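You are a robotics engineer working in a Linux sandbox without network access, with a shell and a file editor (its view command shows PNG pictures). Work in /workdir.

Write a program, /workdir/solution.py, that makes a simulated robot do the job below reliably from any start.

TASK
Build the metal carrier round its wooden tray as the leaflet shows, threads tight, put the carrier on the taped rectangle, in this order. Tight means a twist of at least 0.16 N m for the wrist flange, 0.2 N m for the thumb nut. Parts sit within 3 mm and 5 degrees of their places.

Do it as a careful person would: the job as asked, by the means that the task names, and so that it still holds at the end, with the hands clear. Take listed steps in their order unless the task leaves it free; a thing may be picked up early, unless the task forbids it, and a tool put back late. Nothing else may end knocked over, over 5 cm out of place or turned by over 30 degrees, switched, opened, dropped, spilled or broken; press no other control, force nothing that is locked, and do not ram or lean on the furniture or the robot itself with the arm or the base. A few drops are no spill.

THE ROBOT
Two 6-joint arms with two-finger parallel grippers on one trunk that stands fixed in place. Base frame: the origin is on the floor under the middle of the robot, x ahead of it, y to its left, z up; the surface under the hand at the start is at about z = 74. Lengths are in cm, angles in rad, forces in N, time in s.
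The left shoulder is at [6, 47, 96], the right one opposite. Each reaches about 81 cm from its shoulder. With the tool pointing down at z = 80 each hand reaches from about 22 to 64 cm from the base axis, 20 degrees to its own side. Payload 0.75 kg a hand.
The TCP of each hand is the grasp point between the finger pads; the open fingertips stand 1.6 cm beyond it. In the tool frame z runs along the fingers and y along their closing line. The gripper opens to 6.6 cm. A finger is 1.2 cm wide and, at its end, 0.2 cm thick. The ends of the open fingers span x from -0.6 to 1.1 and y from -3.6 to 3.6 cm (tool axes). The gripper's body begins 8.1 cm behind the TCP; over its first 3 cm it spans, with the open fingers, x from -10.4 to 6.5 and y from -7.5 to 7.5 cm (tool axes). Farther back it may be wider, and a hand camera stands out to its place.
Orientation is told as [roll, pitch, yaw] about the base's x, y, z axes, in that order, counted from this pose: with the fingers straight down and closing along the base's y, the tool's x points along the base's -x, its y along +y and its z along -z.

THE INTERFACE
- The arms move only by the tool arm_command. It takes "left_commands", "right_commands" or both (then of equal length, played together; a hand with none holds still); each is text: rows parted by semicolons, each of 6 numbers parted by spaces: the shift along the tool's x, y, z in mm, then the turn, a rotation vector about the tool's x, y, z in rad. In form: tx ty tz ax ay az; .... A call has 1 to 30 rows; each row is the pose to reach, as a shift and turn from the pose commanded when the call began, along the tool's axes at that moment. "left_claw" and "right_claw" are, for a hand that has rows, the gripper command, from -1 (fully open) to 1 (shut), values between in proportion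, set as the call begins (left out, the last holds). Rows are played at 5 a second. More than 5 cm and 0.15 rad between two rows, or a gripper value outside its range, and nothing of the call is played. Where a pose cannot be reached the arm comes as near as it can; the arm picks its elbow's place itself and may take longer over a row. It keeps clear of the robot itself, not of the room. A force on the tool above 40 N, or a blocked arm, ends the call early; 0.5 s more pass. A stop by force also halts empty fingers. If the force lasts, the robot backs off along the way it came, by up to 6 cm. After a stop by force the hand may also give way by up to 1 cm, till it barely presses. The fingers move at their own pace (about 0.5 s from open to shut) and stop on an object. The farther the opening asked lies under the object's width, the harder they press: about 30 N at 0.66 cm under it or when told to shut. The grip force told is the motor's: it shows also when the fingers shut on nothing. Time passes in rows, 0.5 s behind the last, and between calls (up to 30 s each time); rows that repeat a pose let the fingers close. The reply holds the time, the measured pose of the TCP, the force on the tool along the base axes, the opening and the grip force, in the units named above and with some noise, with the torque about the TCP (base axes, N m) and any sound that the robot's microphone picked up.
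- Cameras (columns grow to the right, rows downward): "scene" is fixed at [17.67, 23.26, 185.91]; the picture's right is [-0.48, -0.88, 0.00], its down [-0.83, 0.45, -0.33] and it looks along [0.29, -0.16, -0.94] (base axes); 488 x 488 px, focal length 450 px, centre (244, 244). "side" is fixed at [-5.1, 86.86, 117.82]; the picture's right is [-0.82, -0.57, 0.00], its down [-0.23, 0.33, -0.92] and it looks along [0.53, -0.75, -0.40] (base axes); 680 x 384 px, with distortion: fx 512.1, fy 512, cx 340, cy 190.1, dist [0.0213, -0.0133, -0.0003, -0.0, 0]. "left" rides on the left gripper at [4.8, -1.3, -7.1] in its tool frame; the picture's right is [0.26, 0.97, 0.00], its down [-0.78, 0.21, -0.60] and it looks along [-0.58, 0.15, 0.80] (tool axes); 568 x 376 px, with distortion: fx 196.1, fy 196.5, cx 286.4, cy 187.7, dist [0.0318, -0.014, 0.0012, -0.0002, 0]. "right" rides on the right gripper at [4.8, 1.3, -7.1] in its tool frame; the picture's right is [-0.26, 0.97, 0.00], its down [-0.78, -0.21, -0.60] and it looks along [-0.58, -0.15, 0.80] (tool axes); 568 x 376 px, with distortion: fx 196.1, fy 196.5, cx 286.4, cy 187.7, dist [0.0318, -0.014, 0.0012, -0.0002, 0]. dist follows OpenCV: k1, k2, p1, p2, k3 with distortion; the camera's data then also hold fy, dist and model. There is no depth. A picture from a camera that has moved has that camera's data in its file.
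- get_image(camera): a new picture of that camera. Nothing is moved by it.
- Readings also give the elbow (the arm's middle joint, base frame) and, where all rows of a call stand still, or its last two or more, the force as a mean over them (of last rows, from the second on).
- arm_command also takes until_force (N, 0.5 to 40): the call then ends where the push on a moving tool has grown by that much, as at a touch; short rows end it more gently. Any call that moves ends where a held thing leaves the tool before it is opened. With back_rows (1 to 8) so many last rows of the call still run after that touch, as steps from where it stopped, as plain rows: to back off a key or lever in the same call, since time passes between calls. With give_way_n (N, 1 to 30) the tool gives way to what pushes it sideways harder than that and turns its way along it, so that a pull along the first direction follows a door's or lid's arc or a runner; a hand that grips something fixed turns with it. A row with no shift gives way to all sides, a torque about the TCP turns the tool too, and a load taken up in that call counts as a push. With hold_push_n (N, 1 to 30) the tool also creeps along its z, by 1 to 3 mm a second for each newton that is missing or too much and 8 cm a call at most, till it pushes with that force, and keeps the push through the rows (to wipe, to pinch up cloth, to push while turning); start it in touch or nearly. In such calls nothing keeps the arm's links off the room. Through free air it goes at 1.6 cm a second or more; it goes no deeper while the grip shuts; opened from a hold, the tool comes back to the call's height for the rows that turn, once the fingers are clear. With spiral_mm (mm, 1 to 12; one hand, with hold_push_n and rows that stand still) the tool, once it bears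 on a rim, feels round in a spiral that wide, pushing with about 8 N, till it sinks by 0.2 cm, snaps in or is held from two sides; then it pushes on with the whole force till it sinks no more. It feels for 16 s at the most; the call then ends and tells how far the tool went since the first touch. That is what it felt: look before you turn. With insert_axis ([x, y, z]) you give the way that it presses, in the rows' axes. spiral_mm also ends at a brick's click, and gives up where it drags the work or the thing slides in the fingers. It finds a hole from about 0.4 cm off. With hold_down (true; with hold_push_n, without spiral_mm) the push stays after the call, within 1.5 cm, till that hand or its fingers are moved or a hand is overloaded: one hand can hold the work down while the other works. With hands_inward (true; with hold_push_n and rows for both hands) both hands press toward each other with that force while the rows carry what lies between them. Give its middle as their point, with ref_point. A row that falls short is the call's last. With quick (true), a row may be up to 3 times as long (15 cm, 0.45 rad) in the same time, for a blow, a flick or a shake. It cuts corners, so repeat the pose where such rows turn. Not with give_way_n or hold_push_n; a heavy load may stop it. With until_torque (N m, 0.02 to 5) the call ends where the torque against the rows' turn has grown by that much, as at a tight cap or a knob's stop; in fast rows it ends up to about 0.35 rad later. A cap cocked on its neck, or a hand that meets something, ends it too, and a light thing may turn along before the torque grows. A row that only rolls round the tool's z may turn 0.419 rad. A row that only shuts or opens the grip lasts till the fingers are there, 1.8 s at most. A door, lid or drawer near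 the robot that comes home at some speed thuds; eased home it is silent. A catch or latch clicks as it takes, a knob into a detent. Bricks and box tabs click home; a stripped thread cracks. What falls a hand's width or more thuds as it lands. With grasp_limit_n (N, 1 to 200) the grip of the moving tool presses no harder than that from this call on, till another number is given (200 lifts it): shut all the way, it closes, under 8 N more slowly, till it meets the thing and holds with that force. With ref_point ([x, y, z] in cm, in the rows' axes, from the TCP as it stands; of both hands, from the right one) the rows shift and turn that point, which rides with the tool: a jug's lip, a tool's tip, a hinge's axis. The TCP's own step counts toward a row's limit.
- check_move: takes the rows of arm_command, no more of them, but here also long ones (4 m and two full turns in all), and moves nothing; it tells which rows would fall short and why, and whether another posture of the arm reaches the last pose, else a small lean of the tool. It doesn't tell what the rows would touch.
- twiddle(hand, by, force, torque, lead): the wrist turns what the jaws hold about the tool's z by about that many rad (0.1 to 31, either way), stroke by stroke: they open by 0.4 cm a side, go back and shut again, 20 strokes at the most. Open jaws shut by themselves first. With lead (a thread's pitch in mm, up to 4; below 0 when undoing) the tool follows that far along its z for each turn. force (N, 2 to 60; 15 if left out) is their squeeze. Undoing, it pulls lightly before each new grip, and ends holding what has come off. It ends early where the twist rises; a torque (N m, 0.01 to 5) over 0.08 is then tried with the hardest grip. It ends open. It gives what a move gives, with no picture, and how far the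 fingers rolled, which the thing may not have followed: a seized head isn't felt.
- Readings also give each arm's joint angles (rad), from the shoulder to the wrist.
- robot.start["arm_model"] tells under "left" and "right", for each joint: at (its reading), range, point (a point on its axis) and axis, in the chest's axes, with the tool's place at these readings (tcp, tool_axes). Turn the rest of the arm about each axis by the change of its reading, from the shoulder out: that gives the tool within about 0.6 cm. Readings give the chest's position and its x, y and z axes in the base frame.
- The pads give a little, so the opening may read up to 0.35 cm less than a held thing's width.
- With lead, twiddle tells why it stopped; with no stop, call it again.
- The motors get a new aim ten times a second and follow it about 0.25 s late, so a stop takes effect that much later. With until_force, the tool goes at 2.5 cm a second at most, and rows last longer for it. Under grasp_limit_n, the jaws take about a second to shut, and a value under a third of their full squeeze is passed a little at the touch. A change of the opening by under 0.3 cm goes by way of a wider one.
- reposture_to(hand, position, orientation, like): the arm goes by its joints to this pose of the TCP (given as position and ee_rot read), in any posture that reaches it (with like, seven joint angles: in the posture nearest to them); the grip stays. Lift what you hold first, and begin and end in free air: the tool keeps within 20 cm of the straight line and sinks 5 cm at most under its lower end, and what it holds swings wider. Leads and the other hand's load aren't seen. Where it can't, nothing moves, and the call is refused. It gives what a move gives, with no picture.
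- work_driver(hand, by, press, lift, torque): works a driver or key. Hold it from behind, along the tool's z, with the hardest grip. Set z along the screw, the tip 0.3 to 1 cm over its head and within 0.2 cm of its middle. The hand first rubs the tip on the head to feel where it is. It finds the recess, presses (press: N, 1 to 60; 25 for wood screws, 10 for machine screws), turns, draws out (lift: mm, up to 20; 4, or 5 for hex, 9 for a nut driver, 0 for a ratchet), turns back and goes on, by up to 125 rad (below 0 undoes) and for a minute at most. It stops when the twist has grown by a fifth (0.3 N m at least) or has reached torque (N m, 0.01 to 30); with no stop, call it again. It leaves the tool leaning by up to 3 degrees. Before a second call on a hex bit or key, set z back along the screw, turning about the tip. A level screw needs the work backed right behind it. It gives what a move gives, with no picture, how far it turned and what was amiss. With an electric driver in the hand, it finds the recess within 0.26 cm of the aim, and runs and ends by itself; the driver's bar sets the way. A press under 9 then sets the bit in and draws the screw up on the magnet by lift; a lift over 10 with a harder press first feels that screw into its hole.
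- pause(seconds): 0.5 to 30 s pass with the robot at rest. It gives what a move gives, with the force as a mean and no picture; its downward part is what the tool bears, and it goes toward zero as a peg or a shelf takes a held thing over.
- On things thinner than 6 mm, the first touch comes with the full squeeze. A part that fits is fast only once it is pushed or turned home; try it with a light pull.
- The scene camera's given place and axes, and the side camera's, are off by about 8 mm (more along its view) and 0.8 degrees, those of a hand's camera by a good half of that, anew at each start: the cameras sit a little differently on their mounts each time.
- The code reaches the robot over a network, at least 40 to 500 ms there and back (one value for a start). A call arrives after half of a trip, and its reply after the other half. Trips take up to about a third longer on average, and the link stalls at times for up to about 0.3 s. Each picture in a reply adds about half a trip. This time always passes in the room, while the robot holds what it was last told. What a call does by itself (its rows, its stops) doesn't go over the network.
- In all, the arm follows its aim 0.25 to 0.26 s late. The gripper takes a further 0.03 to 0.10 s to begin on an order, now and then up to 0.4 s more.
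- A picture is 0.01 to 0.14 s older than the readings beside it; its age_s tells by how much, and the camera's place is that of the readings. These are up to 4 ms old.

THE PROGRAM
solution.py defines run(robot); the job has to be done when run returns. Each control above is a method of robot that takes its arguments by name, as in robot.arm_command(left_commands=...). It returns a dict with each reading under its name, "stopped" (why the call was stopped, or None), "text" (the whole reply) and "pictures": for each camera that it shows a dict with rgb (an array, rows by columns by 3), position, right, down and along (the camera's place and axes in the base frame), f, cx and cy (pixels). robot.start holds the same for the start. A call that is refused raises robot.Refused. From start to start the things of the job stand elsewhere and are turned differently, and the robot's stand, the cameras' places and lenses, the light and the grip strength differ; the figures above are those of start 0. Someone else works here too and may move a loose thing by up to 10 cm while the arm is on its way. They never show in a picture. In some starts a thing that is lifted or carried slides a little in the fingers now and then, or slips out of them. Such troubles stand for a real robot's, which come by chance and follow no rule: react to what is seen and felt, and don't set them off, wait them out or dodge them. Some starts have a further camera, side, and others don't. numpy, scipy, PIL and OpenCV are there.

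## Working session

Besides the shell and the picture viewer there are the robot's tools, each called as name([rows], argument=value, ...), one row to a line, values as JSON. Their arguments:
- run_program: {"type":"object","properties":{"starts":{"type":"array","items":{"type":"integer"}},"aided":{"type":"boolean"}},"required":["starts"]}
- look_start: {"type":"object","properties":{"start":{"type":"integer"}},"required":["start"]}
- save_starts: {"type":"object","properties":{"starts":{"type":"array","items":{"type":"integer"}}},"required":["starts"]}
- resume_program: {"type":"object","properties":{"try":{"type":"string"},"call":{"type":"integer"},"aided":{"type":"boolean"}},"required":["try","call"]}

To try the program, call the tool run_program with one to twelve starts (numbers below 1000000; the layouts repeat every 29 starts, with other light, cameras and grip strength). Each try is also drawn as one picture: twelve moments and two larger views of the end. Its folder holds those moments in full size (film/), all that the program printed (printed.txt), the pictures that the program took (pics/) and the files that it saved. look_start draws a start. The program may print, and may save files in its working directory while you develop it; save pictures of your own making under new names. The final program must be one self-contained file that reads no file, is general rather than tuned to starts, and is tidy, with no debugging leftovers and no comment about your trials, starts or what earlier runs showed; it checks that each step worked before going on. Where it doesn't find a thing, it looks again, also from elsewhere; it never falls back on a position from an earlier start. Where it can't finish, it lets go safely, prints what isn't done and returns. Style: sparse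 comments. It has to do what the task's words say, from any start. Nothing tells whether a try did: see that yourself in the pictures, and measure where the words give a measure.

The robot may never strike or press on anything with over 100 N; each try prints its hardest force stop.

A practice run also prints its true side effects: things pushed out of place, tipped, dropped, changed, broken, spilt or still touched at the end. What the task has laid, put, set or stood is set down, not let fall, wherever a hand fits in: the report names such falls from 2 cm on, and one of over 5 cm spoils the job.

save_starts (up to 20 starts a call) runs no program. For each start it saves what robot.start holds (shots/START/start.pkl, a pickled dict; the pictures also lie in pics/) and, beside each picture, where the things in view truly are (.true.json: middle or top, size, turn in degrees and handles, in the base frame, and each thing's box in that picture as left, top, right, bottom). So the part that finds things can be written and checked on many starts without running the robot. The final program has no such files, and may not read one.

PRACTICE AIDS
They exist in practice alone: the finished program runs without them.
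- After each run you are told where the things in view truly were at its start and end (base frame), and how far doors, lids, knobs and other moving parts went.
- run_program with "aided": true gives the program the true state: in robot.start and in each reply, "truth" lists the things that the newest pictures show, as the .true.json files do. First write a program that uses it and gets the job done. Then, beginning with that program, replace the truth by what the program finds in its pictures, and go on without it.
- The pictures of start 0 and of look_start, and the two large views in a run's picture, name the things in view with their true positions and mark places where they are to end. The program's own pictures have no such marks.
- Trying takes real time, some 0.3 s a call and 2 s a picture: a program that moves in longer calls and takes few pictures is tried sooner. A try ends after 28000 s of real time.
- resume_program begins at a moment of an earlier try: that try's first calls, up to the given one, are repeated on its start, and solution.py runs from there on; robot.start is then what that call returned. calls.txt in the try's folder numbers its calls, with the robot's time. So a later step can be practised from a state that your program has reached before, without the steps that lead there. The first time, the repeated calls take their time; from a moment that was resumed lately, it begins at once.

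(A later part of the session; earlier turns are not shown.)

```bash
cd /workdir; for s in 0 1 3 4 5 6; do echo "== $s"; awk '/DROP/{p=1} p' runs/016_start$s/log.txt | grep -E '\* |hunt' | grep -v "hunt.*NO {}" | cut -c1-170 | head -40; done
```

```text
== 0
[50 109s p21] * DROP nut (55.48 53.03 88.03 y-4.5 t32.2)
[51 111s p21] * TROUBLE the nut has slipped out check_hold<step<persist
[53 113s p22]   hunt 21 left nut ('(53.07 56.34 74.00 y0.0 t0.0)', 'tilt0.0', 'sh1.00') {}
[55 116s p23]   hunt 22 left nut ('(53.09 56.33 74.00 y-0.0 t0.0)', 'tilt0.0', 'sh1.00') {'near': array([53.069, 56.339, 74.   ])}
[57 118s p24] * RESULT nut (53.09 56.33 74.00 y-0.0 t0.0) 0.0 [([46.8, 6.9, 74.7], 0), ([54.0, 55.5, 74.7], 180)]
[57 118s p24] * take left flange (63.08 47.67 74.00 y-0.1 t0.0) lean15 skew0 cost0.3
[68 136s p26] * DROP flange (57.38 50.86 86.68 y-1.3 t30.6)
[69 138s p26] * TROUBLE the flange has slipped out check_hold<step<persist
[81 160s p32]   hunt 31 scene flange ('(70.61 -26.35 74.00 y-0.1 t0.0)', 'tilt0.0', 'sh0.82') {}
[83 166s p33]   hunt 32 right flange NO {'near': array([ 70.611, -26.346,  74.   ])}
[85 168s p34]   hunt 33 right flange NO {'near': array([ 70.611, -26.346,  74.   ])}
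[90 181s p36]   hunt 35 left flange ('(76.04 28.63 74.00 y152.1 t0.0)', 'tilt1.2', 'sh0.83') {}
[92 186s p37]   hunt 36 left flange NO {'near': array([76.042, 28.631, 74.   ])}
[94 191s p38]   hunt 37 left flange NO {'near': array([76.042, 28.631, 74.   ])}
[99 203s p40]   hunt 39 right flange ('(53.34 -33.23 74.00 y0.1 t0.0)', 'tilt0.0', 'sh0.76') {}
[101 208s p41]   hunt 40 right flange NO {'near': array([ 53.34 , -33.232,  74.   ])}
[103 210s p42]   hunt 41 right flange NO {'near': array([ 53.34 , -33.232,  74.   ])}
[112 230s p46]   hunt 45 left flange ('(53.63 37.74 74.00 y-19.6 t0.0)', 'tilt1.2', 'sh0.96') {}
[114 235s p47]   hunt 46 left flange NO {'near': array([53.634, 37.737, 74.   ])}
[116 237s p48]   hunt 47 left flange NO {'near': array([53.634, 37.737, 74.   ])}
[144 308s p60]   hunt 59 scene flange ('(66.83 -9.65 74.00 y2.8 t0.0)', 'tilt1.2', 'sh0.82') {}
[146 314s p61]   hunt 60 right flange NO {'near': array([66.828, -9.645, 74.   ])}
[148 317s p62]   hunt 61 right flange NO {'near': array([66.828, -9.645, 74.   ])}
[153 333s p64]   hunt 63 left flange ('(69.46 -23.81 74.00 y0.1 t0.0)', 'tilt0.0', 'sh0.65') {}
[156 345s p65]   hunt 64 right flange NO {'near': array([ 69.461, -23.809,  74.   ])}
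[158 348s p66]   hunt 65 right flange NO {'near': array([ 69.461, -23.809,  74.   ])}
[161 356s p67]   hunt 66 left flange ('(81.37 27.40 74.00 y-149.3 t0.0)', 'tilt1.2', 'sh0.74') {}
[163 362s p68]   hunt 67 left flange NO {'near': array([81.373, 27.403, 74.   ])}
[165 365s p69]   hunt 68 left flange NO {'near': array([81.373, 27.403, 74.   ])}
[167 368s p70]   hunt 69 left flange ('(84.13 23.59 74.00 y-0.0 t0.0)', 'tilt0.0', 'sh0.85') {}
[169 373s p71]   hunt 70 left flange NO {'near': array([84.129, 23.587, 74.   ])}
[171 376s p72]   hunt 71 left flange NO {'near': array([84.129, 23.587, 74.   ])}
[174 384s p73]   hunt 72 right flange ('(63.05 -29.95 76.60 y17.4 t1.4)', 'tilt0.0', 'sh0.85') {}
[180 393s p76] * RESULT flange (61.70 -31.00 75.23 y17.4 t7.2) 0.0 [([54.1, 37.0, 75.7], 69)]
[180 393s p76] * take left coupler (54.82 17.30 74.00 y-0.0 t0.0) lean-15 skew0 cost0.2
[190 418s p78] * DROP coupler (57.66 52.95 85.81 y1.9 t29.5)
[191 420s p78] * TROUBLE the coupler has slipped out check_hold<step<persist
[193 421s p79]   hunt 78 left coupler ('(53.19 51.34 74.00 y89.1 t0.0)', 'tilt1.6', 'sh0.75') {}
[195 424s p80]   hunt 79 left coupler ('(53.21 51.42 74.00 y88.4 t0.0)', 'tilt1.6', 'sh0.79') {'near': array([53.192, 51.336, 74.   ])}
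[195 424s p80] * take left coupler (53.21 51.42 74.00 y88.4 t0.0) lean-54 skew0 cost6.0
== 1
[63 152s p26] * DROP flange (54.02 53.96 88.29 y0.2 t35.3)
[64 154s p26] * TROUBLE the flange has slipped out check_hold<step<persist
[70 167s p29]   hunt 28 left flange ('(48.19 36.00 74.00 y-66.3 t0.0)', 'tilt1.2', 'sh0.76') {}
[72 171s p30]   hunt 29 left flange ('(48.22 35.94 74.00 y-66.5 t0.0)', 'tilt1.2', 'sh0.84') {'near': array([48.193, 36.004, 74.   ])}
[72 171s p30] * take left flange (48.22 35.94 74.00 y-66.5 t0.0) lean36 skew0 cost5.0
[81 190s p32] * TROUBLE the flange is not where it should be measure<take<carry<set_upright<recover<rec<persist
[83 193s p33] * TROUBLE the flange is not where it should be measure<set_down<put_aside<recover<rec<persist
[86 198s p34] * TROUBLE the flange is not where it should be measure<set_down<put_aside<recover<rec<persist
[89 203s p35] * TROUBLE the flange is not where it should be measure<set_down<put_aside<recover<rec<persist
[92 207s p36] * TROUBLE the flange is not where it should be measure<set_down<put_aside<recover<rec<persist
[95 212s p37] * TROUBLE the flange is not where it should be measure<set_down<put_aside<recover<rec<persist
    B.persist(step); B.look(t.pose.p); say('* RESULT',t.name,fmt(t.pose),t.tilt,[(x['centre'],x.get('tilt')) for x in tr(t.name)])
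    say('* TROUBLE',trouble,'<'.join(x.name for x in tb[::-1] if x.name not in('_','<lambda>'))[:90]); snap(B); return f(B,trouble)
    t=B.holding(arm); r=f(B,arm,target,*a,**k); say('* set_down',t.name,fmt(target),'->',fmt(t.pose)); return r
== 3
[62 151s p25] * DROP flange (44.93 10.03 87.77 y4.7 t32.2)
[63 152s p25] * TROUBLE the flange has slipped out check_hold<step<persist
[73 176s p30]   hunt 29 scene flange ('(50.50 2.17 74.00 y-0.1 t0.0)', 'tilt0.0', 'sh0.92') {}
[75 184s p31]   hunt 30 left flange NO {'near': array([50.499,  2.168, 74.   ])}
[77 186s p32]   hunt 31 left flange NO {'near': array([50.499,  2.168, 74.   ])}
[105 254s p44]   hunt 43 right flange ('(77.38 -29.31 74.00 y-109.9 t0.0)', 'tilt1.2', 'sh0.95') {}
[107 260s p45]   hunt 44 right flange ('(77.06 -26.73 74.00 y90.6 t0.0)', 'tilt1.2', 'sh0.90') {'near': array([ 77.381, -29.307,  74.   ])}
[107 260s p45] * TROUBLE the flange has fallen over set_upright<recover<rec<persist
[107 260s p45] * TROUBLE the flange has fallen over set_upright<recover<rec<persist
[107 260s p45] * TROUBLE the flange has fallen over set_upright<recover<rec<persist
[107 260s p45] * TROUBLE the flange has fallen over set_upright<recover<rec<persist
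[107 260s p45] * TROUBLE the flange has fallen over set_upright<recover<rec<persist
    B.persist(step); B.look(t.pose.p); say('* RESULT',t.name,fmt(t.pose),t.tilt,[(x['centre'],x.get('tilt')) for x in tr(t.name)])
    say('* TROUBLE',trouble,'<'.join(x.name for x in tb[::-1] if x.name not in('_','<lambda>'))[:90]); snap(B); return f(B,trouble)
== 4
[57 134s p20] * DROP flange (55.87 56.16 88.35 y-3.5 t34.3)
[58 136s p20] * TROUBLE the flange has slipped out check_hold<step<persist
[60 139s p21]   hunt 20 left flange ('(53.14 48.47 74.00 y-99.0 t0.0)', 'tilt1.2', 'sh0.91') {}
[62 143s p22]   hunt 21 left flange ('(53.15 48.46 74.00 y-99.6 t0.0)', 'tilt1.2', 'sh0.80') {'near': array([53.136, 48.473, 74.   ])}
[62 143s p22] * TROUBLE the flange has fallen over set_upright<recover<rec<persist
[62 143s p22] * TROUBLE the flange has fallen over set_upright<recover<rec<persist
[62 143s p22] * TROUBLE the flange has fallen over set_upright<recover<rec<persist
[62 143s p22] * TROUBLE the flange has fallen over set_upright<recover<rec<persist
[62 143s p22] * TROUBLE the flange has fallen over set_upright<recover<rec<persist
[62 143s p22] * TROUBLE the flange has fallen over set_upright<recover<rec<persist
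    B.persist(step); B.look(t.pose.p); say('* RESULT',t.name,fmt(t.pose),t.tilt,[(x['centre'],x.get('tilt')) for x in tr(t.name)])
    say('* TROUBLE',trouble,'<'.join(x.name for x in tb[::-1] if x.name not in('_','<lambda>'))[:90]); snap(B); return f(B,trouble)
== 5
[62 140s p26] * DROP coupler (47.01 18.95 89.37 y2.4 t30.2)
[63 142s p26] * TROUBLE the coupler has slipped out check_hold<step<persist
[65 145s p27]   hunt 26 left coupler ('(47.86 16.29 74.00 y-64.2 t0.0)', 'tilt1.6', 'sh0.75') {}
[67 149s p28]   hunt 27 left coupler ('(47.70 16.35 74.00 y-60.8 t0.0)', 'tilt1.6', 'sh0.75') {'near': array([47.856, 16.294, 74.   ])}
[67 149s p28] * take left flange (45.00 13.76 74.00 y-0.2 t0.0) lean0 skew0 cost0.0
[83 179s p32] * set_down flange (43.00 13.00 74.00 y0.0 t0.0) -> (43.09 13.05 74.02 y0.2 t0.0)
[83 179s p32] * take left coupler (47.79 16.34 74.00 y-60.8 t0.0) lean0 skew0 cost4.0
[99 211s p36] * set_down coupler (49.00 17.00 74.00 y-135.0 t0.0) -> (49.87 16.71 73.96 y-133.3 t0.0)
[101 213s p37]   hunt 36 left coupler NO {'near': array([49.87 , 16.711, 73.958])}
[103 215s p38]   hunt 37 left coupler ('(49.81 16.77 74.00 y-133.8 t0.0)', 'tilt1.6', 'sh0.80') {'near': array([49.87 , 16.711, 73.958])}
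[103 215s p38] * take left coupler (49.81 16.77 74.00 y-133.8 t0.0) lean0 skew0 cost0.1
[119 243s p42] * set_down coupler (49.00 17.00 74.00 y-135.0 t0.0) -> (49.17 16.97 73.98 y-135.1 t0.0)
[121 246s p43]   hunt 42 left coupler NO {'near': array([49.169, 16.966, 73.983])}
[123 248s p44]   hunt 43 left coupler ('(49.11 17.00 74.00 y-136.4 t0.0)', 'tilt1.6', 'sh0.77') {'near': array([49.169, 16.966, 73.983])}
[123 248s p44] * take left coupler (49.11 17.00 74.00 y-136.4 t0.0) lean49 skew0 cost1.3
[138 284s p48] * set_down coupler (41.00 19.00 74.00 y30.0 t0.0) -> (41.02 19.03 74.02 y30.4 t0.0)
[140 288s p49]   hunt 48 left coupler NO {'near': array([41.021, 19.033, 74.018])}
[142 290s p50]   hunt 49 left coupler ('(40.84 19.10 74.00 y0.0 t0.0)', 'tilt0.0', 'sh0.99') {'near': array([41.021, 19.033, 74.018])}
[144 294s p51] * RESULT coupler (40.84 19.10 74.00 y0.0 t0.0) 0.0 [([64.7, 30.3, 75.4], 0), ([40.5, 19.2, 75.4], 0)]
[144 294s p51] * take left nut (36.63 1.02 74.00 y-0.0 t0.0) lean-15 skew0 cost0.1
[153 313s p53] * DROP nut (47.02 18.93 87.78 y-6.9 t52.4)
[154 315s p53] * TROUBLE the nut has slipped out check_hold<step<persist
[156 318s p54]   hunt 53 left nut ('(40.11 20.49 74.00 y0.0 t0.0)', 'tilt0.0', 'sh1.00') {}
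[158 322s p55]   hunt 54 left nut ('(40.14 20.50 74.00 y-0.0 t0.0)', 'tilt0.0', 'sh1.00') {'near': array([40.109, 20.488, 74.   ])}
[160 325s p56] * RESULT nut (40.14 20.50 74.00 y-0.0 t0.0) 0.0 [([46.4, 18.5, 88.1], 53), ([45.5, -25.2, 74.7], 0)]
[160 325s p56] * take left flange (43.17 12.97 74.00 y0.1 t0.0) lean0 skew0 cost0.0
[172 347s p59] * DROP flange (45.08 15.15 89.54 y4.3 t31.1)
[173 349s p59] * TROUBLE the flange has slipped out check_hold<step<persist
[183 371s p64]   hunt 63 scene flange ('(55.85 -35.81 74.00 y0.1 t0.0)', 'tilt0.0', 'sh0.88') {}
[185 378s p65]   hunt 64 right flange NO {'near': array([ 55.85 , -35.806,  74.   ])}
[187 381s p66]   hunt 65 right flange NO {'near': array([ 55.85 , -35.806,  74.   ])}
[196 406s p70]   hunt 69 left flange ('(78.74 51.12 74.00 y-147.3 t0.0)', 'tilt1.2', 'sh0.80') {}
[198 413s p71]   hunt 70 left flange NO {'near': array([78.744, 51.121, 74.   ])}
[200 416s p72]   hunt 71 left flange NO {'near': array([78.744, 51.121, 74.   ])}
[210 444s p76]   hunt 75 left flange ('(34.17 11.61 74.00 y-76.4 t0.0)', 'tilt1.2', 'sh0.82') {}
[212 449s p77]   hunt 76 left flange ('(34.11 11.77 74.00 y-74.2 t0.0)', 'tilt1.2', 'sh0.77') {'near': array([34.168, 11.611, 74.   ])}
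[212 449s p77] * take left flange (34.11 11.77 74.00 y-74.2 t0.0) lean-54 skew0 cost0.1
[228 483s p81] * set_down flange (35.00 13.00 74.00 y60.0 t0.0) -> (35.15 13.07 74.01 y60.2 t0.0)
[230 487s p82]   hunt 81 left flange ('(35.05 12.97 74.00 y0.0 t0.0)', 'tilt0.0', 'sh0.93') {'near': array([35.153, 13.07 , 74.01 ])}
[232 490s p83] * RESULT flange (35.05 12.97 74.00 y0.0 t0.0) 0.0 [([43.2, 12.7, 75.8], 0)]
== 6
[62 146s p25] * DROP nut (40.98 -31.09 88.54 y-4.4 t31.3)
[63 148s p25] * TROUBLE the nut has slipped out check_hold<step<persist
[65 150s p26]   hunt 25 right nut ('(31.32 -39.01 74.00 y-0.0 t0.0)', 'tilt0.0', 'sh0.98') {}
[67 154s p27]   hunt 26 right nut ('(31.29 -39.04 74.00 y-0.0 t0.0)', 'tilt0.0', 'sh1.00') {'near': array([ 31.324, -39.007,  74.   ])}
[69 157s p28] * RESULT nut (31.29 -39.04 74.00 y-0.0 t0.0) 0.0 [([25.3, 3.2, 74.7], 0), ([31.7, -38.4, 74.7], 180)]
[69 157s p28] * take left flange (52.79 9.34 74.00 y-0.3 t0.0) lean25 skew0 cost0.4
[79 181s p30] * DROP flange (52.84 40.93 88.21 y-0.4 t48.0)
[80 183s p30] * TROUBLE the flange has slipped out check_hold<step<persist
[84 190s p32]   hunt 31 left flange ('(43.86 0.31 74.00 y-88.3 t0.0)', 'tilt1.2', 'sh0.81') {}
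[86 194s p33]   hunt 32 left flange NO {'near': array([43.86,  0.31, 74.  ])}
[88 197s p34]   hunt 33 left flange NO {'near': array([43.86,  0.31, 74.  ])}
[97 220s p38]   hunt 37 scene flange ('(52.57 20.59 74.00 y54.5 t0.0)', 'tilt1.2', 'sh0.81') {}
[99 227s p39]   hunt 38 left flange NO {'near': array([52.566, 20.586, 74.   ])}
[101 230s p40]   hunt 39 left flange NO {'near': array([52.566, 20.586, 74.   ])}
[110 253s p44]   hunt 43 right flange ('(40.21 -24.42 74.00 y97.8 t0.0)', 'tilt1.2', 'sh0.84') {}
[112 259s p45]   hunt 44 right flange NO {'near': array([ 40.214, -24.425,  74.   ])}
[114 262s p46]   hunt 45 right flange NO {'near': array([ 40.214, -24.425,  74.   ])}
[126 293s p51]   hunt 50 right flange ('(43.90 -23.51 74.00 y92.8 t0.0)', 'tilt1.2', 'sh0.90') {}
[128 299s p52]   hunt 51 right flange NO {'near': array([ 43.896, -23.513,  74.   ])}
[130 302s p53]   hunt 52 right flange NO {'near': array([ 43.896, -23.513,  74.   ])}
[134 311s p55]   hunt 54 right flange ('(73.12 5.13 74.00 y123.8 t0.0)', 'tilt1.2', 'sh0.96') {}
[138 326s p56]   hunt 55 left flange NO {'near': array([73.124,  5.134, 74.   ])}
[140 330s p57]   hunt 56 left flange NO {'near': array([73.124,  5.134, 74.   ])}
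[144 341s p59]   hunt 58 left flange ('(68.36 14.91 74.00 y10.2 t0.0)', 'tilt1.2', 'sh0.85') {}
[146 347s p60]   hunt 59 left flange NO {'near': array([68.365, 14.908, 74.   ])}
[148 350s p61]   hunt 60 left flange NO {'near': array([68.365, 14.908, 74.   ])}
[153 364s p63]   hunt 62 right flange ('(53.81 -44.11 77.83 y115.7 t3.5)', 'tilt0.0', 'sh0.85') {}
[157 370s p65] * RESULT flange (52.81 -43.15 76.23 y116.0 t6.9) 0.0 [([52.5, 21.2, 75.6], 67)]
[157 370s p65] * take right coupler (29.17 -7.10 74.00 y0.1 t0.0) lean0 skew0 cost0.0
[167 396s p67] * DROP coupler (38.89 -34.97 89.43 y-1.9 t28.9)
[168 398s p67] * TROUBLE the coupler has slipped out check_hold<step<persist
[170 400s p68]   hunt 67 right coupler ('(36.89 -41.15 74.00 y72.9 t0.0)', 'tilt1.6', 'sh0.80') {}
[172 404s p69]   hunt 68 right coupler ('(36.88 -41.19 74.00 y71.3 t0.0)', 'tilt1.6', 'sh0.82') {'near': array([ 36.89 , -41.153,  74.   ])}
[172 404s p69] * take right coupler (36.88 -41.19 74.00 y71.3 t0.0) lean-54 skew0 cost4.8
[189 438s p73] * set_down coupler (25.00 -3.00 74.00 y150.0 t0.0) -> (25.20 -2.96 74.02 y150.1 t0.1)
[191 441s p74]   hunt 73 right coupler ('(25.36 -3.05 74.00 y-0.0 t0.0)', 'tilt0.0', 'sh0.98') {'near': array([25.204, -2.959, 74.024])}
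[193 443s p75] * RESULT coupler (25.36 -3.05 74.00 y-0.0 t0.0) 0.0 [([59.3, -12.4, 75.4], 0), ([25.3, -2.7, 75.4], 0)]
[194 450s p75] * END []
```

```bash
cd /workdir && for s in 2 7 8 9 10 11; do echo "== $s"; awk '/DROP/{p=1} p' runs/016_start$s/log.txt | grep -E '^\[.*(\* |hunt)' | grep -v "hunt.*NO {" | cut -c1-150 | head -24; done; cat vw.py; cat sn.py
```

```text
== 2
[84 181s p35] * DROP nut (56.86 54.59 85.12 y4.4 t32.3)
[85 182s p35] * TROUBLE the nut has slipped out check_hold<step<persist
[87 185s p36]   hunt 35 left nut ('(60.86 50.39 74.00 y-0.0 t0.0)', 'tilt0.0', 'sh0.77') {}
[89 188s p37]   hunt 36 left nut ('(60.96 50.32 74.00 y128.5 t0.0)', 'tilt1.6', 'sh0.92') {'near': array([60.863, 50.392, 74.   ])}
[89 188s p37] * take left nut (60.96 50.32 74.00 y128.5 t0.0) lean-54 skew0 cost1.1
[106 223s p41] * set_down nut (57.00 56.50 74.00 y-60.0 t0.0) -> (57.06 57.02 74.19 y-60.2 t0.2)
[108 227s p42]   hunt 41 left nut ('(57.12 56.90 74.00 y-0.0 t0.0)', 'tilt0.0', 'sh0.99') {'near': array([57.064, 57.025, 74.192])}
[110 229s p43] * RESULT nut (57.12 56.90 74.00 y-0.0 t0.0) 0.0 [([56.6, 57.2, 74.7], 0), ([48.9, -22.5, 74.7], 0)]
[110 229s p43] * take left flange (65.84 15.28 74.00 y-0.4 t0.0) lean41 skew0 cost1.8
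== 7
[103 221s p43] * DROP flange (55.43 44.62 81.62 y-4.3 t39.2)
[104 223s p43] * TROUBLE the flange has slipped out check_hold<step<persist
[110 235s p46]   hunt 45 left flange ('(52.74 48.35 74.00 y114.0 t0.0)', 'tilt1.2', 'sh0.90') {}
[145 324s p62]   hunt 61 right flange ('(91.26 -33.68 74.00 y-105.8 t0.0)', 'tilt1.2', 'sh0.87') {}
[164 378s p70]   hunt 69 left flange ('(59.47 47.42 74.00 y-1.8 t0.0)', 'tilt1.2', 'sh0.87') {}
[183 419s p79]   hunt 78 left flange ('(79.39 59.90 74.00 y90.6 t0.0)', 'tilt1.2', 'sh0.84') {}
[190 435s p82]   hunt 81 right flange ('(60.84 -40.31 74.00 y0.1 t0.0)', 'tilt0.0', 'sh0.66') {}
[198 451s p86]   hunt 85 right flange ('(36.53 -3.72 74.00 y0.0 t0.0)', 'tilt0.0', 'sh0.63') {}
[214 486s p93]   hunt 92 right flange ('(59.58 -6.61 74.00 y73.5 t0.0)', 'tilt1.2', 'sh0.65') {}
[226 517s p98]   hunt 97 right flange ('(74.64 -28.20 74.00 y0.1 t0.0)', 'tilt0.0', 'sh0.68') {}
== 8
[79 177s p32] * DROP coupler (38.88 27.01 80.43 y6.9 t41.2)
[80 179s p32] * TROUBLE the coupler has slipped out check_hold<step<persist
[82 181s p33]   hunt 32 left coupler ('(48.34 23.43 74.00 y165.8 t0.0)', 'tilt1.6', 'sh0.75') {}
[84 185s p34]   hunt 33 left coupler ('(48.18 23.51 74.00 y166.4 t0.0)', 'tilt1.6', 'sh0.79') {'near': array([48.341, 23.426, 74.   ])}
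[84 185s p34] * take left coupler (48.18 23.51 74.00 y166.4 t0.0) lean0 skew0 cost0.0
[100 214s p38] * set_down coupler (43.00 27.00 74.00 y-75.0 t0.0) -> (43.10 26.85 73.92 y-75.2 t0.0)
[104 219s p40]   hunt 39 left coupler ('(43.10 26.80 74.00 y-76.0 t0.0)', 'tilt1.6', 'sh0.78') {'near': array([43.105, 26.85 , 73.922])}
[104 219s p40] * take left coupler (43.10 26.80 74.00 y-76.0 t0.0) lean49 skew0 cost1.3
[119 247s p44] * set_down coupler (43.00 27.00 74.00 y-120.0 t0.0) -> (42.99 26.99 73.94 y-120.1 t0.0)
[121 251s p45]   hunt 44 left coupler ('(42.98 26.99 74.00 y-0.0 t0.0)', 'tilt0.0', 'sh0.94') {'near': array([42.987, 26.994, 73.94 ])}
[123 254s p46] * RESULT coupler (42.98 26.99 74.00 y-0.0 t0.0) 0.0 [([57.9, -16.8, 75.4], 0), ([43.5, 26.8, 75.4], 0)]
[123 254s p46] * take right nut (43.84 -29.13 74.00 y-0.0 t0.0) lean0 skew0 cost0.0
[133 275s p48] * DROP nut (41.08 -46.84 81.03 y-10.2 t48.1)
[134 277s p48] * TROUBLE the nut has slipped out check_hold<step<persist
[136 280s p49]   hunt 48 right nut ('(37.33 -52.26 74.00 y-0.0 t0.0)', 'tilt0.0', 'sh1.00') {}
[138 284s p50]   hunt 49 right nut ('(37.39 -52.25 74.00 y0.0 t0.0)', 'tilt0.0', 'sh0.99') {'near': array([ 37.327, -52.259,  74.   ])}
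[140 286s p51] * RESULT nut (37.39 -52.25 74.00 y0.0 t0.0) 0.0 [([52.3, 2.1, 74.7], 0), ([37.0, -52.5, 74.7], 180)]
[140 286s p51] * take left flange (53.83 18.99 74.00 y-0.2 t0.0) lean-15 skew0 cost0.1
[151 309s p53] * DROP flange (50.85 18.85 83.51 y-3.8 t31.0)
[152 311s p53] * TROUBLE the flange has slipped out check_hold<step<persist
[154 313s p54]   hunt 53 left flange ('(49.54 8.88 74.00 y-0.0 t0.0)', 'tilt3.1', 'sh0.92') {}
[156 316s p55]   hunt 54 left flange ('(49.55 8.92 74.00 y-0.2 t0.0)', 'tilt3.1', 'sh0.89') {'near': array([49.541,  8.875, 74.   ])}
[156 316s p55] * take left flange (49.55 8.92 74.00 y-0.2 t0.0) lean49 skew0 cost2.2
[176 355s p59] * TROUBLE the flange is not where it should be measure<set_down<carry<set_upright<recover<rec<persist
== 9
[79 195s p32] * DROP nut (47.05 -47.52 83.72 y-3.2 t30.5)
[80 197s p32] * TROUBLE the nut has slipped out check_hold<step<persist
[82 199s p33]   hunt 32 right nut ('(42.42 -48.67 74.00 y0.0 t0.0)', 'tilt0.0', 'sh1.00') {}
[84 203s p34]   hunt 33 right nut ('(42.35 -48.67 74.00 y0.0 t0.0)', 'tilt3.1', 'sh1.00') {'near': array([ 42.416, -48.667,  74.   ])}
[84 203s p34] * take right nut (42.35 -48.67 74.00 y0.0 t0.0) lean-54 skew0 cost0.8
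[104 240s p38] * set_down nut (35.00 -11.50 74.00 y135.0 t0.0) -> (34.98 -11.52 74.05 y135.4 t0.1)
[106 244s p39]   hunt 38 right nut ('(35.03 -11.52 74.00 y134.9 t0.0)', 'tilt1.6', 'sh0.89') {'near': array([ 34.983, -11.517,  74.051])}
[106 244s p39] * take left nut (35.03 -11.52 74.00 y134.9 t0.0) lean-54 skew0 cost1.1
[127 295s p43] * set_down nut (35.00 6.50 74.00 y30.0 t0.0) -> (34.67 6.05 74.06 y29.9 t0.1)
[129 298s p44]   hunt 43 left nut ('(34.70 6.06 74.00 y0.0 t0.0)', 'tilt0.0', 'sh1.00') {'near': array([34.673,  6.047, 74.06 ])}
[131 301s p45] * RESULT nut (34.70 6.06 74.00 y0.0 t0.0) 0.0 [([34.7, 6.3, 74.7], 0), ([45.9, -27.9, 74.7], 0)]
[133 305s p46] * RESULT flange (69.71 23.12 74.00 y-2.0 t0.0) 0.0 [([69.4, 23.9, 75.8], 0)]
[133 305s p46] * take right coupler (66.45 -16.38 74.00 y0.1 t0.0) lean35 skew0 cost2.0
[144 337s p48] * DROP coupler (44.95 -55.36 89.53 y-13.0 t55.3)
[145 338s p48] * TROUBLE the coupler has slipped out check_hold<step<persist
[155 362s p53]   hunt 52 scene coupler ('(32.13 -67.32 74.00 y-121.5 t0.0)', 'tilt1.6', 'sh0.92') {}
[173 404s p61]   hunt 60 right coupler ('(63.94 -51.29 74.00 y0.0 t0.0)', 'tilt3.1', 'sh0.91') {}
[175 408s p62]   hunt 61 right coupler ('(63.95 -51.32 74.00 y0.0 t0.0)', 'tilt3.1', 'sh0.85') {'near': array([ 63.94 , -51.288,  74.   ])}
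[175 408s p62] * take right coupler (63.95 -51.32 74.00 y0.0 t0.0) lean-54 skew0 cost1.1
[188 437s p65] * TROUBLE the coupler is not where it should be measure<set_down<carry<set_upright<recover<rec<persist
[196 451s p67] * set_down coupler (37.00 -15.50 74.00 y150.0 t0.0) -> (36.94 -15.53 73.99 y149.4 t0.1)
[196 451s p67] * take right coupler (36.94 -15.53 73.99 y149.4 t0.1) lean-54 skew0 cost1.1
[211 483s p71] * set_down coupler (35.00 10.50 74.00 y30.0 t0.0) -> (35.01 10.69 74.09 y30.1 t0.2)
[215 496s p72]   hunt 71 left coupler ('(34.92 10.61 74.00 y0.0 t0.0)', 'tilt0.0', 'sh0.96') {'near': array([35.011, 10.688, 74.094])}
== 10
[90 172s p38] * DROP flange (52.35 45.59 83.36 y3.6 t29.7)
[91 174s p38] * TROUBLE the flange has slipped out check_hold<step<persist
[93 175s p39]   hunt 38 left flange ('(62.57 40.02 74.00 y-0.0 t0.0)', 'tilt3.1', 'sh0.92') {}
[95 180s p40]   hunt 39 left flange ('(62.56 40.04 74.00 y-0.0 t0.0)', 'tilt3.1', 'sh0.94') {'near': array([62.574, 40.02 , 74.   ])}
[95 180s p40] * take left flange (62.56 40.04 74.00 y-0.0 t0.0) lean-54 skew0 cost1.2
[112 213s p44] * TROUBLE the flange is not where it should be measure<set_down<carry<set_upright<recover<rec<persist
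[124 232s p50]   hunt 49 left flange ('(85.14 21.84 74.00 y-101.2 t0.0)', 'tilt1.2', 'sh0.91') {}
[130 249s p53]   hunt 52 scene flange ('(90.52 -27.64 74.00 y0.1 t0.0)', 'tilt0.0', 'sh0.96') {}
[137 269s p56]   hunt 55 scene flange ('(53.21 -34.22 74.00 y0.2 t0.0)', 'tilt0.0', 'sh0.85') {}
[143 282s p59]   hunt 58 right flange ('(54.17 0.85 74.00 y-105.3 t0.0)', 'tilt1.2', 'sh0.77') {}
[150 299s p62]   hunt 61 left flange ('(52.99 46.64 74.00 y-94.5 t0.0)', 'tilt1.2', 'sh0.80') {}
[178 366s p74]   hunt 73 left flange ('(58.74 22.40 74.00 y-31.8 t0.0)', 'tilt1.2', 'sh0.80') {}
[189 389s p79]   hunt 78 right flange ('(37.27 -71.49 74.00 y-88.9 t0.0)', 'tilt1.2', 'sh0.79') {}
[202 412s p85]   hunt 84 left flange ('(67.65 8.12 74.00 y-0.1 t0.0)', 'tilt1.2', 'sh0.66') {}
[221 458s p93]   hunt 92 right flange ('(81.14 -17.83 74.00 y88.4 t0.0)', 'tilt1.2', 'sh0.65') {}
[227 471s p96]   hunt 95 right flange ('(53.55 -37.61 74.00 y-0.0 t0.0)', 'tilt0.0', 'sh0.71') {}
== 11
[78 154s p33] * DROP coupler (50.05 32.43 89.73 y-3.5 t31.8)
[79 156s p33] * TROUBLE the coupler has slipped out check_hold<step<persist
[89 173s p38]   hunt 37 scene coupler ('(24.77 -67.15 74.00 y-152.5 t0.0)', 'tilt1.6', 'sh0.87') {}
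[109 214s p47]   hunt 46 right coupler ('(19.60 30.84 74.00 y-179.7 t0.0)', 'tilt1.6', 'sh0.78') {}
[118 231s p51]   hunt 50 left coupler ('(18.96 26.95 74.00 y178.4 t0.0)', 'tilt1.6', 'sh0.94') {}
[129 250s p56]   hunt 55 right coupler ('(64.33 -13.17 74.00 y-30.7 t0.0)', 'tilt1.6', 'sh0.80') {}
[154 303s p67]   hunt 66 scene coupler ('(29.76 56.04 74.00 y89.4 t0.0)', 'tilt1.6', 'sh0.82') {}
[170 335s p74]   hunt 73 right coupler ('(37.23 -40.02 77.51 y39.6 t2.6)', 'tilt0.0', 'sh0.82') {}
[174 340s p76] * RESULT coupler (37.61 -39.26 77.32 y39.6 t4.7) 0.0 [([64.0, -13.2, 75.4], 0), ([20.5, 147.1, 0.7], 92)]
[174 340s p76] * take right nut (57.68 -6.00 74.00 y-0.0 t0.0) lean35 skew0 cost1.4
[186 362s p78] * DROP nut (49.95 -55.38 87.79 y-7.3 t56.0)
[187 364s p78] * TROUBLE the nut has slipped out check_hold<step<persist
[193 376s p81]   hunt 80 right nut ('(45.36 -69.43 74.00 y-0.0 t0.0)', 'tilt0.0', 'sh0.98') {}
[195 381s p82]   hunt 81 right nut ('(45.28 -69.60 74.00 y-0.0 t0.0)', 'tilt0.0', 'sh0.99') {'near': array([ 45.358, -69.427,  74.   ])}
[197 382s p83] * RESULT nut (45.28 -69.60 74.00 y-0.0 t0.0) 0.0 [([25.7, -15.4, 74.7], 0), ([44.9, -70.2, 74.7], 180)]
[199 388s p84] * RESULT flange (58.62 4.21 74.00 y0.0 t0.0) 0.0 [([58.8, 3.8, 75.8], 0)]
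[200 394s p84] * END []
# vw.py RUN:START:pic[,pic..][:r|a|c] ... [s=scale] [c=cols]   r raw, a all believed things, default = fits; add z to crop to the last fit
from ba import *
def show(spec,s):
    run,st,pics,*mode=spec.split(':'); mode=(mode or [''])[0]; d=loadrun('%03d_start%s'%(int(run),st)); out=[]
    for i in map(int,pics.split(',')):
        v=view_of(d,i); S=v.p['state']
        fits={f['i']:f for f in v.p['fits']}
        items=[(SH(S[j][0]),Pose(*f['rel'])) for j,f in fits.items()]
        if 'a' in mode: items=[(SH(n),v.cam.inv@Pose(*T)) for n,T in S if T is not None]
        if 'l' in mode: items=items[-1:]
        crop=None
        if 'z' in mode:
            sh,rel=items[-1]; uv=v.project(rel(visible(v,sh,rel,v.fing)[:,:3])); a=np.maximum(uv.min(0)-25,0).astype(int); b=(uv.max(0)+25).astype(int); crop=(*a,*b)
        out.append(lab(draw(v,[] if 'r' in mode else items,s,crop,v.fing,col=(255,255,0),gam=.75),'%s p%d'%(st,i)))
    return out
if __name__=='__main__':
    o=dict(a.split('=') for a in sys.argv[1:] if '=' in a)
    ims=[i for a in sys.argv[1:] if '=' not in a for i in show(a,int(o.get('s',1)))]
    mont(ims,int(o.get('c',min(len(ims),3 if o.get('s','1')=='1' else 2))))
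from dev import *
class _R: Refused=ValueError
def load(run,s,n):
    class Un(pickle.Unpickler):
        def persistent_load(self,p): return _R() if p=='robot' else globals()[p]
    return Un(open('/workdir/runs/%03d_start%d/snap%04d.pkl'%(run,s,n),'rb')).load()
def nearest(B,arm,q=None,k=4):
    q=arm.angles if q is None else q
    balls=[np.c_[(arm.pose.inv@t.pose)(t.shape.balls()[:,:3]),t.shape.balls()[:,3]] for t in B.placed() if t.on(arm)]
    c,r=arm_balls(arm.name,q,arm.width,balls); tool=chain(arm.name,q)[0]; out=[]
    for t in B.placed(arm):
        if len(t.shape.boxes):
            g=box_gaps(boxes_of([(t.shape,t.pose)]),c[:,None],r[:,None]); i=g.argmin(); out.append((round(float(g[i]),2),t.name,np.round(tool.inv(c[i]),1),np.round(t.pose.inv(c[i]),1)))
    return sorted(out,key=lambda o:o[0])[:k]
```

```bash
cd /workdir && cat src/d_vision.py; cat src/b_shape.py
```

```text
# ---------------------------------------------------------------- vision

def ramp(x, a, b):
    return np.clip((x - a) / (b - a), 0, 1)


class View:
    """A picture with its lens; its pose has x to the right, y down and z along the view."""

    def __init__(self, pic):
        self.rgb = np.asarray(pic["rgb"])
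        u, _, vt = np.linalg.svd(np.c_[pic["right"], pic["down"], pic["along"]])
        self.told = self.pose = Pose(pic["position"], u @ vt)
        self.f = vec(pic["f"], pic.get("fy", pic["f"]))
        self.c = vec(pic["cx"], pic["cy"]) - 0.5
        self.dist = np.array(pic.get("dist", np.zeros(5)), float)
        self.size = vec(*self.rgb.shape[1::-1])
        self.smooth = cv2.GaussianBlur(self.rgb.astype(np.float32), (0, 0), 0.7)
        r, g, b = cv2.split(self.smooth)
        total = r + g + b + 40
        self.feat = cv2.merge([np.sqrt(total / 3) / 5, 4 * (2 * g - r - b) / total, 2.5 * (r - b) / total])
        self.maps = {}

    def project(self, P):
        x, y = (P[..., i] / np.maximum(P[..., 2], 0.5) for i in (0, 1))
        k1, k2, p1, p2, _ = self.dist
        r2 = np.minimum(x * x + y * y, 3.5)
        k = 1 + k1 * r2 + k2 * r2 * r2
        return np.stack([x * k + 2 * p1 * x * y + p2 * (r2 + 2 * x * x),
                         y * k + p1 * (r2 + 2 * y * y) + 2 * p2 * x * y], -1) * self.f + self.c

    def inside(self, uv, border=3):
        return np.all((uv > border) & (uv < self.size - 1 - border), -1)

    def pick(self, maps, layer, uv, outside):
        at = np.clip(uv + 0.5, 0, self.size - 1).astype(int)
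        return np.where(self.inside(uv, 0), maps[layer, at[..., 1], at[..., 0]], outside)

    def soften(self, name, size):
        """The maps of that name, each spread over so many pixels."""
        if (name, size) not in self.maps:
            disc = cv2.getStructuringElement(cv2.MORPH_ELLIPSE, (2 * int(size / 3) + 1,) * 2)
            self.maps[name, size] = np.array([cv2.GaussianBlur(cv2.dilate(m, disc), (0, 0), 0.35 * size)
                                              for m in getattr(self, name)])
        return self.maps[name, size]

    def oriented(self):
        """For 12 directions, how much of an edge with that normal lies at each pixel."""
        gx, gy = (cv2.Sobel(self.feat, cv2.CV_32F, i, 1 - i, ksize=3) / 8 for i in (1, 0))
        xx, xy, yy = (sum(cv2.split(m)) for m in (gx * gx, gx * gy, gy * gy))
        length = np.hypot(xx - yy, 2 * xy) + 1e-9
        power, c, s = (xx + yy) / (xx + yy + 0.05 ** 2), (xx - yy) / length / 2, xy / length
        turns = np.arange(12, dtype=np.float32) * np.float32(PI / 6)
        return [power * np.square(np.square(np.square(0.5 + c * np.cos(a) + s * np.sin(a)))) for a in turns]

    def colours(self):
        """How much each pixel has of each colour, with the table's green as the white balance."""
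        r, g, b = cv2.split(self.smooth + 5)
        u, v, light = np.log(r / g), np.log(b / g), (r + g + b) / 3
        green = (u + v < -0.28) & (np.abs(u - v) < 0.36) & (g > 55)
        level = 105.0
        if green.sum() > 2000:
            u, v, level = u - np.median(u[green]) - 0.25, v - np.median(v[green]) - 0.18, np.median(light[green])
        out = np.zeros((10,) + u.shape, np.float32)
        out[TAPE] = ramp(-v, 0.4, 0.65) * ramp(u, 0.24, 0.14)
        fringe = ramp(-v, 0.15, 0.25) * ramp(u + 0.4 * v, -0.18, -0.26)
        out[DARK] = ramp(light / level, 0.8, 0.55)
        out[GROUND] = np.maximum(ramp(np.hypot(u + 0.25, v + 0.18), 0.19, 0.09), np.maximum(out[TAPE], fringe))
        out[RED] = ramp(u, 0.3, 0.55) * ramp(v, -0.5, -0.3)
        out[WARM] = ramp(u - v, 0.15, 0.4) * ramp(u, -0.04, 0.1) * (1 - out[RED])
        out[BLUE] = ramp(v - u, 0.2, 0.5)
        out[GREY] = ramp(np.hypot(u, v), 0.26, 0.14) * ramp(light / level, 0.5, 0.7)
        out[WHITE] = out[GREY] * ramp(light / level, 1.1, 1.4)
        out[BRASS] = np.max([out[WARM], out[TAPE], 0.8 * ramp(u, -0.16, -0.06) * ramp(light / level, 1.1, 1.4)], 0)
        out[OTHER] = 1 - out[GROUND]
        return out


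def unhidden(view, pts, others):
    """Which points of the camera's frame are in the picture with nothing before them."""
    seen = (pts[:, 2] > 2) & view.inside(view.project(pts))
    for shape, rel, margin in others:
        back = rel.inv
        seen[seen] = ~shape.hides(back.p, back(pts[seen]), margin)
    return seen


def visible(view, shape, rel, others, px=4.0):
    """Place, direction and weight of the edge points that show of a shape at pose rel in the camera's frame."""
    step = 0.1 * 1.5 ** round(np.log(max(px * max(norm(rel.p), 9) / view.f[0], 0.1) / 0.1) / np.log(1.5))
    E = shape.edges(rel.inv.p, round(step, 3))
    return E[unhidden(view, rel(E[:, :3]), [*others, (shape, rel, -0.02)])]


def normals(view, E, rel):
    P = rel(E[:, :3])
    uv = view.project(P)
    t = (view.project(P + 0.01 * E[:, 3:6] @ rel.R.T) - uv) / 0.01
    w = E[:, 6] * np.minimum(norm(t, axis=1) * P[:, 2] / view.f[0], 1)
    t = unit(t)
    return P, uv, np.c_[-t[:, 1], t[:, 0]], w


def slopes(view, P, n, origin):
    """How far each point moves along its normal in the picture as its body is nudged."""
    uv = view.project(P)
    g = np.stack([np.sum((view.project(P + 0.01 * e) - uv) * n, 1) / 0.01 for e in I3], 1)
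    return np.c_[g, np.cross(P - origin, g)]


def matches(view, E, rel, sigma):
    """Soft matches to the picture's edges: residuals in pixels, weights, slopes, and the share matched."""
    P, uv, n, w = normals(view, E, rel)
    reach = int(2.5 * sigma + 2)
    s = np.arange(-reach, reach + 0.01, 0.5)
    at = uv[:, None, None] + s[:, None, None] * n[:, None, None] + vec(-1.5, 0, 1.5)[:, None] * (n[:, ::-1] * (1, -1))[:, None, None]
    at = at.reshape(len(E), -1, 2).astype(np.float32)
    F = cv2.remap(view.feat, at, None, cv2.INTER_LINEAR, borderMode=cv2.BORDER_REPLICATE)
    F = F.reshape(len(E), len(s), 3, 3).mean(2)
    g = norm(F[:, 2:] - F[:, :-2], axis=2)
    a, b, c = g[:, :-2], g[:, 1:-1], g[:, 2:]
    peak = (b >= a) & (b > c)
    off = s[2:-2] + 0.25 * np.where(peak, (a - c) / np.minimum(a - 2 * b + c, -1e-9), 0)
    p = peak * b ** 2 / (b ** 2 + 0.05 ** 2) * (0.5 + np.minimum(b, 0.4) / 0.8) * np.exp(-0.5 * (off / sigma) ** 2)
    total = p.sum(1)
    share = w @ np.minimum(p.max(1) / 0.5, 1) / (w.sum() + 1e-9)
    return (p * off).sum(1) / (total + 1e-9), w * total / (total + 0.12), slopes(view, P, n, rel.p), share


def tint(view, spots, rels, maps=None):
    """How well the colours of the picture suit the spots, for each of the poses."""
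    if not len(spots):
        return np.full(rels.p.shape[:-1], 0.5)
    maps = view.colours if maps is None else maps
    return view.pick(maps, spots[:, 3].astype(int), view.project(rels(spots[:, :3])), 0.4) @ spots[:, 4] / spots[:, 4].sum()


def peaks(points, scores, apart, count):
    """Indices of the best scores that lie apart from each other."""
    out, scores = [], scores.copy()
    while len(out) < count and scores.max() > -np.inf:
        out.append(scores.argmax())
        scores[np.abs(points - points[out[-1]]).max(1) < apart] = -np.inf
    return out


def rough_poses(view, E, spots, rel, root):
    """Searches the poses that root allows, from coarse to fine; gives the best few, in units of root."""
    E = E[::1 + len(E) // 140]
    P, _, n, w = normals(view, E, rel)
    J = slopes(view, P, n, rel.p) @ root
    power, axes = np.linalg.eigh(2 * J.T @ (J * w[:, None]) / w.sum())
    scale = np.sqrt(np.maximum(power, 1e-6))
    layer = np.round(np.arctan2(n[:, 1], n[:, 0]) * 12 / PI).astype(int) % 12
    kept, reach = np.zeros((1, 6)), 2.6 * scale
    for size, count in ((12, 14), (6, 8), (3, 3)):
        steps = np.floor(reach / size + 0.4)
        if size > 3 and len(kept) * np.prod(2 * np.floor(2 * reach / size + 0.4) + 1) < 5000:
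            continue
        stride = size * max(1.0, (len(kept) * np.prod(2 * steps + 1) / 12000) ** 0.3)
        near = grid(*(stride * np.arange(-k, k + 1) for k in np.floor(reach / stride + 0.4)))
        tried = (kept[:, None] + near).reshape(-1, 6)
        Z = (tried / scale) @ axes.T
        rels = rel.nudged(Z @ root.T)
        score = view.pick(view.soften("oriented", size), layer, view.project(rels(E[:, :3])), 0.2) @ w / w.sum()
        score += 0.4 * tint(view, spots, rels) - 0.006 * (Z * Z).sum(1)
        kept, reach = tried[peaks(tried, score, 1.5 * size, count)], np.minimum(reach, 0.6 * stride)
    return (kept / scale) @ axes.T


class Fit:
    """The pose of a shape in the camera's frame, fitted to the picture from a guess with a covariance."""

    def __init__(self, view, shape, guess, cov, others=()):
        self.rel, self.share, self.tint, self.seen, self.part, self.score = guess, 0.0, 0.0, 0.0, 0.0, -1.0
        E = visible(view, shape, guess, others, 5.0)
        if E[:, 6].sum() < 3:
            return
        root = np.linalg.cholesky(cov)
        spots = shape.spots[unhidden(view, guess(shape.spots[:, :3]), others)]
        tries = [self.refine(view, shape, guess, root, z, others, spots, (2.5, 2, 1.5))
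                 for z in rough_poses(view, E, spots, guess, root)]
        z = max(tries, key=lambda t: t[0])[1]
        self.score, z = self.refine(view, shape, guess, root, z, others, spots, (1.2, 1, 1))
        self.off = norm(z)
        E = shape.edges(self.rel.inv.p, 0.506)
        E = E[~shape.hides(self.rel.inv.p, E[:, :3], -0.02)]
        self.part = E[unhidden(view, self.rel(E[:, :3]), others), 6].sum() / (E[:, 6].sum() + 1e-9)

    def refine(self, view, shape, guess, root, z, others, spots, sigmas):
        self.rel = guess.nudged(root @ z)
        E = visible(view, shape, self.rel, others, 3.5)
        self.seen = E[:, 6].sum()
        if self.seen < 3:
            return -1.0, z
        for sigma in sigmas:
            r, w, J, self.share = matches(view, E, self.rel, sigma)
            w = w * 0.6 / sigma ** 2
            self.info, self.pull = J.T @ (J * w[:, None]), J.T @ (w * r)
            self.at = self.rel
            z = z + np.linalg.solve(root.T @ self.info @ root + np.eye(6), root.T @ self.pull - z)
            self.rel = guess.nudged(root @ z)
        self.tint = float(tint(view, spots, self.rel))
        return self.share + 0.4 * self.tint - 0.006 * z @ z, z

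    def verdict(self):
        """The pose by the picture alone, and its weight."""
        rel = self.at.nudged(np.linalg.solve(self.info + spread(0.5, 0.5, 0.5, 8, 8, 8), self.pull))
        noise = lever(rel.p) @ spread(*[0.03] * 3, *[0.0012] * 3) @ lever(rel.p).T
        noise += spread(0.02, 0.02, 0.003 * norm(rel.p), *[0.003] * 3)
        return rel, np.linalg.solve(np.eye(6) + self.info @ noise, self.info)


# ---------------------------------------------------------------- shapes

GROUND, WARM, BRASS, RED, BLUE, GREY, WHITE, DARK, TAPE, OTHER = range(10)
SIDES = (-1, 1)


def circle(c, r, n, axis=EZ):
    u = unit(np.cross(axis, EY if abs(axis[1]) < 0.9 else EX))
    t = np.arange(n)[:, None] * 2 * PI / n
    return np.asarray(c, float) + r * (np.cos(t) * u + np.sin(t) * np.cross(axis, u))


def oblong(x, y, z):
    return np.array([(-x, -y, z), (x, -y, z), (x, y, z), (-x, y, z)], float)


class Shape:
    """A rigid thing: edges and colours for the cameras, solids that hide things, boxes to keep clear of."""
    FACES = 12

    def __init__(self):
        self.lines, self.cones, self.cache = [], [], {}
        self.solids, self.boxes, self.spots = np.zeros((0, self.FACES, 4)), np.zeros((0, 2, 3)), np.zeros((0, 5))

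    def line(self, a, b, w=1.0, n1=(0, 0, 0), n2=(0, 0, 0)):
        self.lines.append(np.r_[a, b, n1, n2, w].astype(float))

    def loop(self, pts, w=1.0, normal=(0, 0, 0)):
        for a, b in zip(pts, np.roll(pts, -1, 0)):
            self.line(a, b, w, normal, normal)

    def ring(self, c, r, w=1.0, axis=EZ):
        self.loop(circle(c, r * 1.006, 20, axis), w)

    def solid(self, pts, w=0.0):
        pts = np.asarray(pts, float)
        eq = ConvexHull(pts).equations
        eq = eq[np.unique(eq.round(4) + 0.0, axis=0, return_index=True)[1]]
        self.solids = np.r_[self.solids, [np.r_[eq, np.tile([0, 0, 0, -1.0], (self.FACES - len(eq), 1))]]]
        on = np.abs(pts @ eq[:, :3].T + eq[:, 3]) < 1e-3
        for i, j in itertools.combinations(range(len(pts)), 2) if w else ():
            faces = np.flatnonzero(on[i] & on[j])
            if len(faces) == 2:
                self.line(pts[i], pts[j], w, eq[faces[0], :3], eq[faces[1], :3])

    def block(self, x, y, z, w=1.0):
        self.solid(grid(x, y, z), w)

    def cone(self, a, b, ra, rb=None, w=1.0, ends=(0, 0)):
        a, b, rb = vec(*a), vec(*b), rb or ra
        axis = unit(b - a)
        self.solid(np.r_[circle(a, ra * 0.98, 10, axis), circle(b, rb * 0.98, 10, axis)])
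        self.cones.append((a, b, ra, rb, w))
        for c, r, e in ((a, ra, ends[0]), (b, rb, ends[1])):
            if e:
                self.ring(c, r, e, axis)

    def post(self, x, z, r, w=1.0, ends=(0, 1)):
        self.cone((x, 0, z[0]), (x, 0, z[1]), r, r, w, ends)

    def bulk(self, x, y, z):
        ends = np.c_[x, y, z]
        self.boxes = np.r_[self.boxes, [[ends.mean(0), np.abs(ends[1] - ends[0]) / 2]]]

    def paint(self, pts, colour, w=1.0):
        pts = np.asarray(pts, float).reshape(-1, 3)
        self.spots = np.r_[self.spots, np.c_[pts, np.tile([colour, w / len(pts)], (len(pts), 1))]]

    def add(self, other, at):
        """Takes in another shape that stands at a pose within this one."""
        self.lines += [np.r_[at(L[:3]), at(L[3:6]), at.R @ L[6:9], at.R @ L[9:12], L[12]] for L in other.lines]
        self.cones += [(at(a), at(b), *rest) for a, b, *rest in other.cones]
        faces = other.solids[..., :3] @ at.R.T
        self.solids = np.r_[self.solids, np.dstack([faces, other.solids[..., 3] - faces @ at.p])]
        self.spots = np.r_[self.spots, np.c_[at(other.spots[:, :3]), other.spots[:, 3:] * (1, 0.2)]]
        return self

    def edges(self, eye, step):
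        """Points, directions and weights of the edges that face the eye."""
        if step not in self.cache:
            out = [np.zeros((0, 13))]
            for L in self.lines:
                d = L[3:6] - L[:3]
                n = max(1, int(round(norm(d) / step)))
                rest = np.r_[unit(d), L[6:12], L[12] * min(1.0, norm(d) / n / step)]
                out.append(np.c_[L[:3] + (np.arange(n)[:, None] + 0.5) / n * d, np.tile(rest, (n, 1))])
            self.cache[step] = np.vstack(out)
        E = self.cache[step]
        f1, f2 = (np.sum((eye - E[:, :3]) * E[:, i:i + 3], 1) for i in (6, 9))
        crease = (np.minimum(f1, f2) > 0) & (np.abs(f1 - f2) > 1e-9)
        out = [np.c_[E[:, :6], E[:, 12] * np.where(crease, 0.6, 1)][np.maximum(f1, f2) >= 0]]
        for a, b, ra, rb, w in self.cones:
            axis, length = unit(b - a), norm(b - a)
            along = (eye - a) @ axis
            off = eye - a - along * axis
            c = (ra + (rb - ra) * along / length) / (norm(off) + 1e-9)
            if w and abs(c) < 0.95:
                n = max(1, int(round(length / step)))
                t = (np.arange(n)[:, None] + 0.5) / n
                for s in SIDES:
                    r = c * unit(off) + s * np.sqrt(1 - c * c) * skew(axis) @ unit(off)
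                    d = b + rb * r - a - ra * r
                    rest = np.r_[unit(d), w * min(1.0, length / n / step)]
                    out.append(np.c_[a + ra * r + t * d, np.tile(rest, (n, 1))])
        return np.vstack(out)

    def hides(self, eye, pts, margin):
        """Which points lie behind or inside this shape, seen from the eye."""
        S = self.solids.astype(np.float32)
        at_eye = (S[:, :, :3] @ eye + S[:, :, 3] - margin).astype(np.float32)
        rate = S[:, :, :3] @ (pts - eye).T.astype(np.float32)
        rate[np.abs(rate) < 1e-7] = 1e-7
        t = -at_eye[:, :, None] / rate
        enter, leave = np.where(rate < 0, t, 0).max(1), np.where(rate > 0, t, 1).min(1)
        return (np.minimum(leave, 1) > np.maximum(enter, 0)).any(0)

    def balls(self):
        """Centres and radii of balls that cover the boxes."""
        if "balls" not in self.cache:
            out = []
            for middle, half in self.boxes:
                r = np.clip(half.min(), 0.15, 1.5)
                span = np.maximum(half - r, 0)
                pts = middle + grid(*(np.linspace(-s, s, 1 + int(np.ceil(2 * s / 2.2))) for s in span))
                out.append(np.c_[pts, np.full(len(pts), r)])
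            self.cache["balls"] = np.vstack(out)
        return self.cache["balls"]
```

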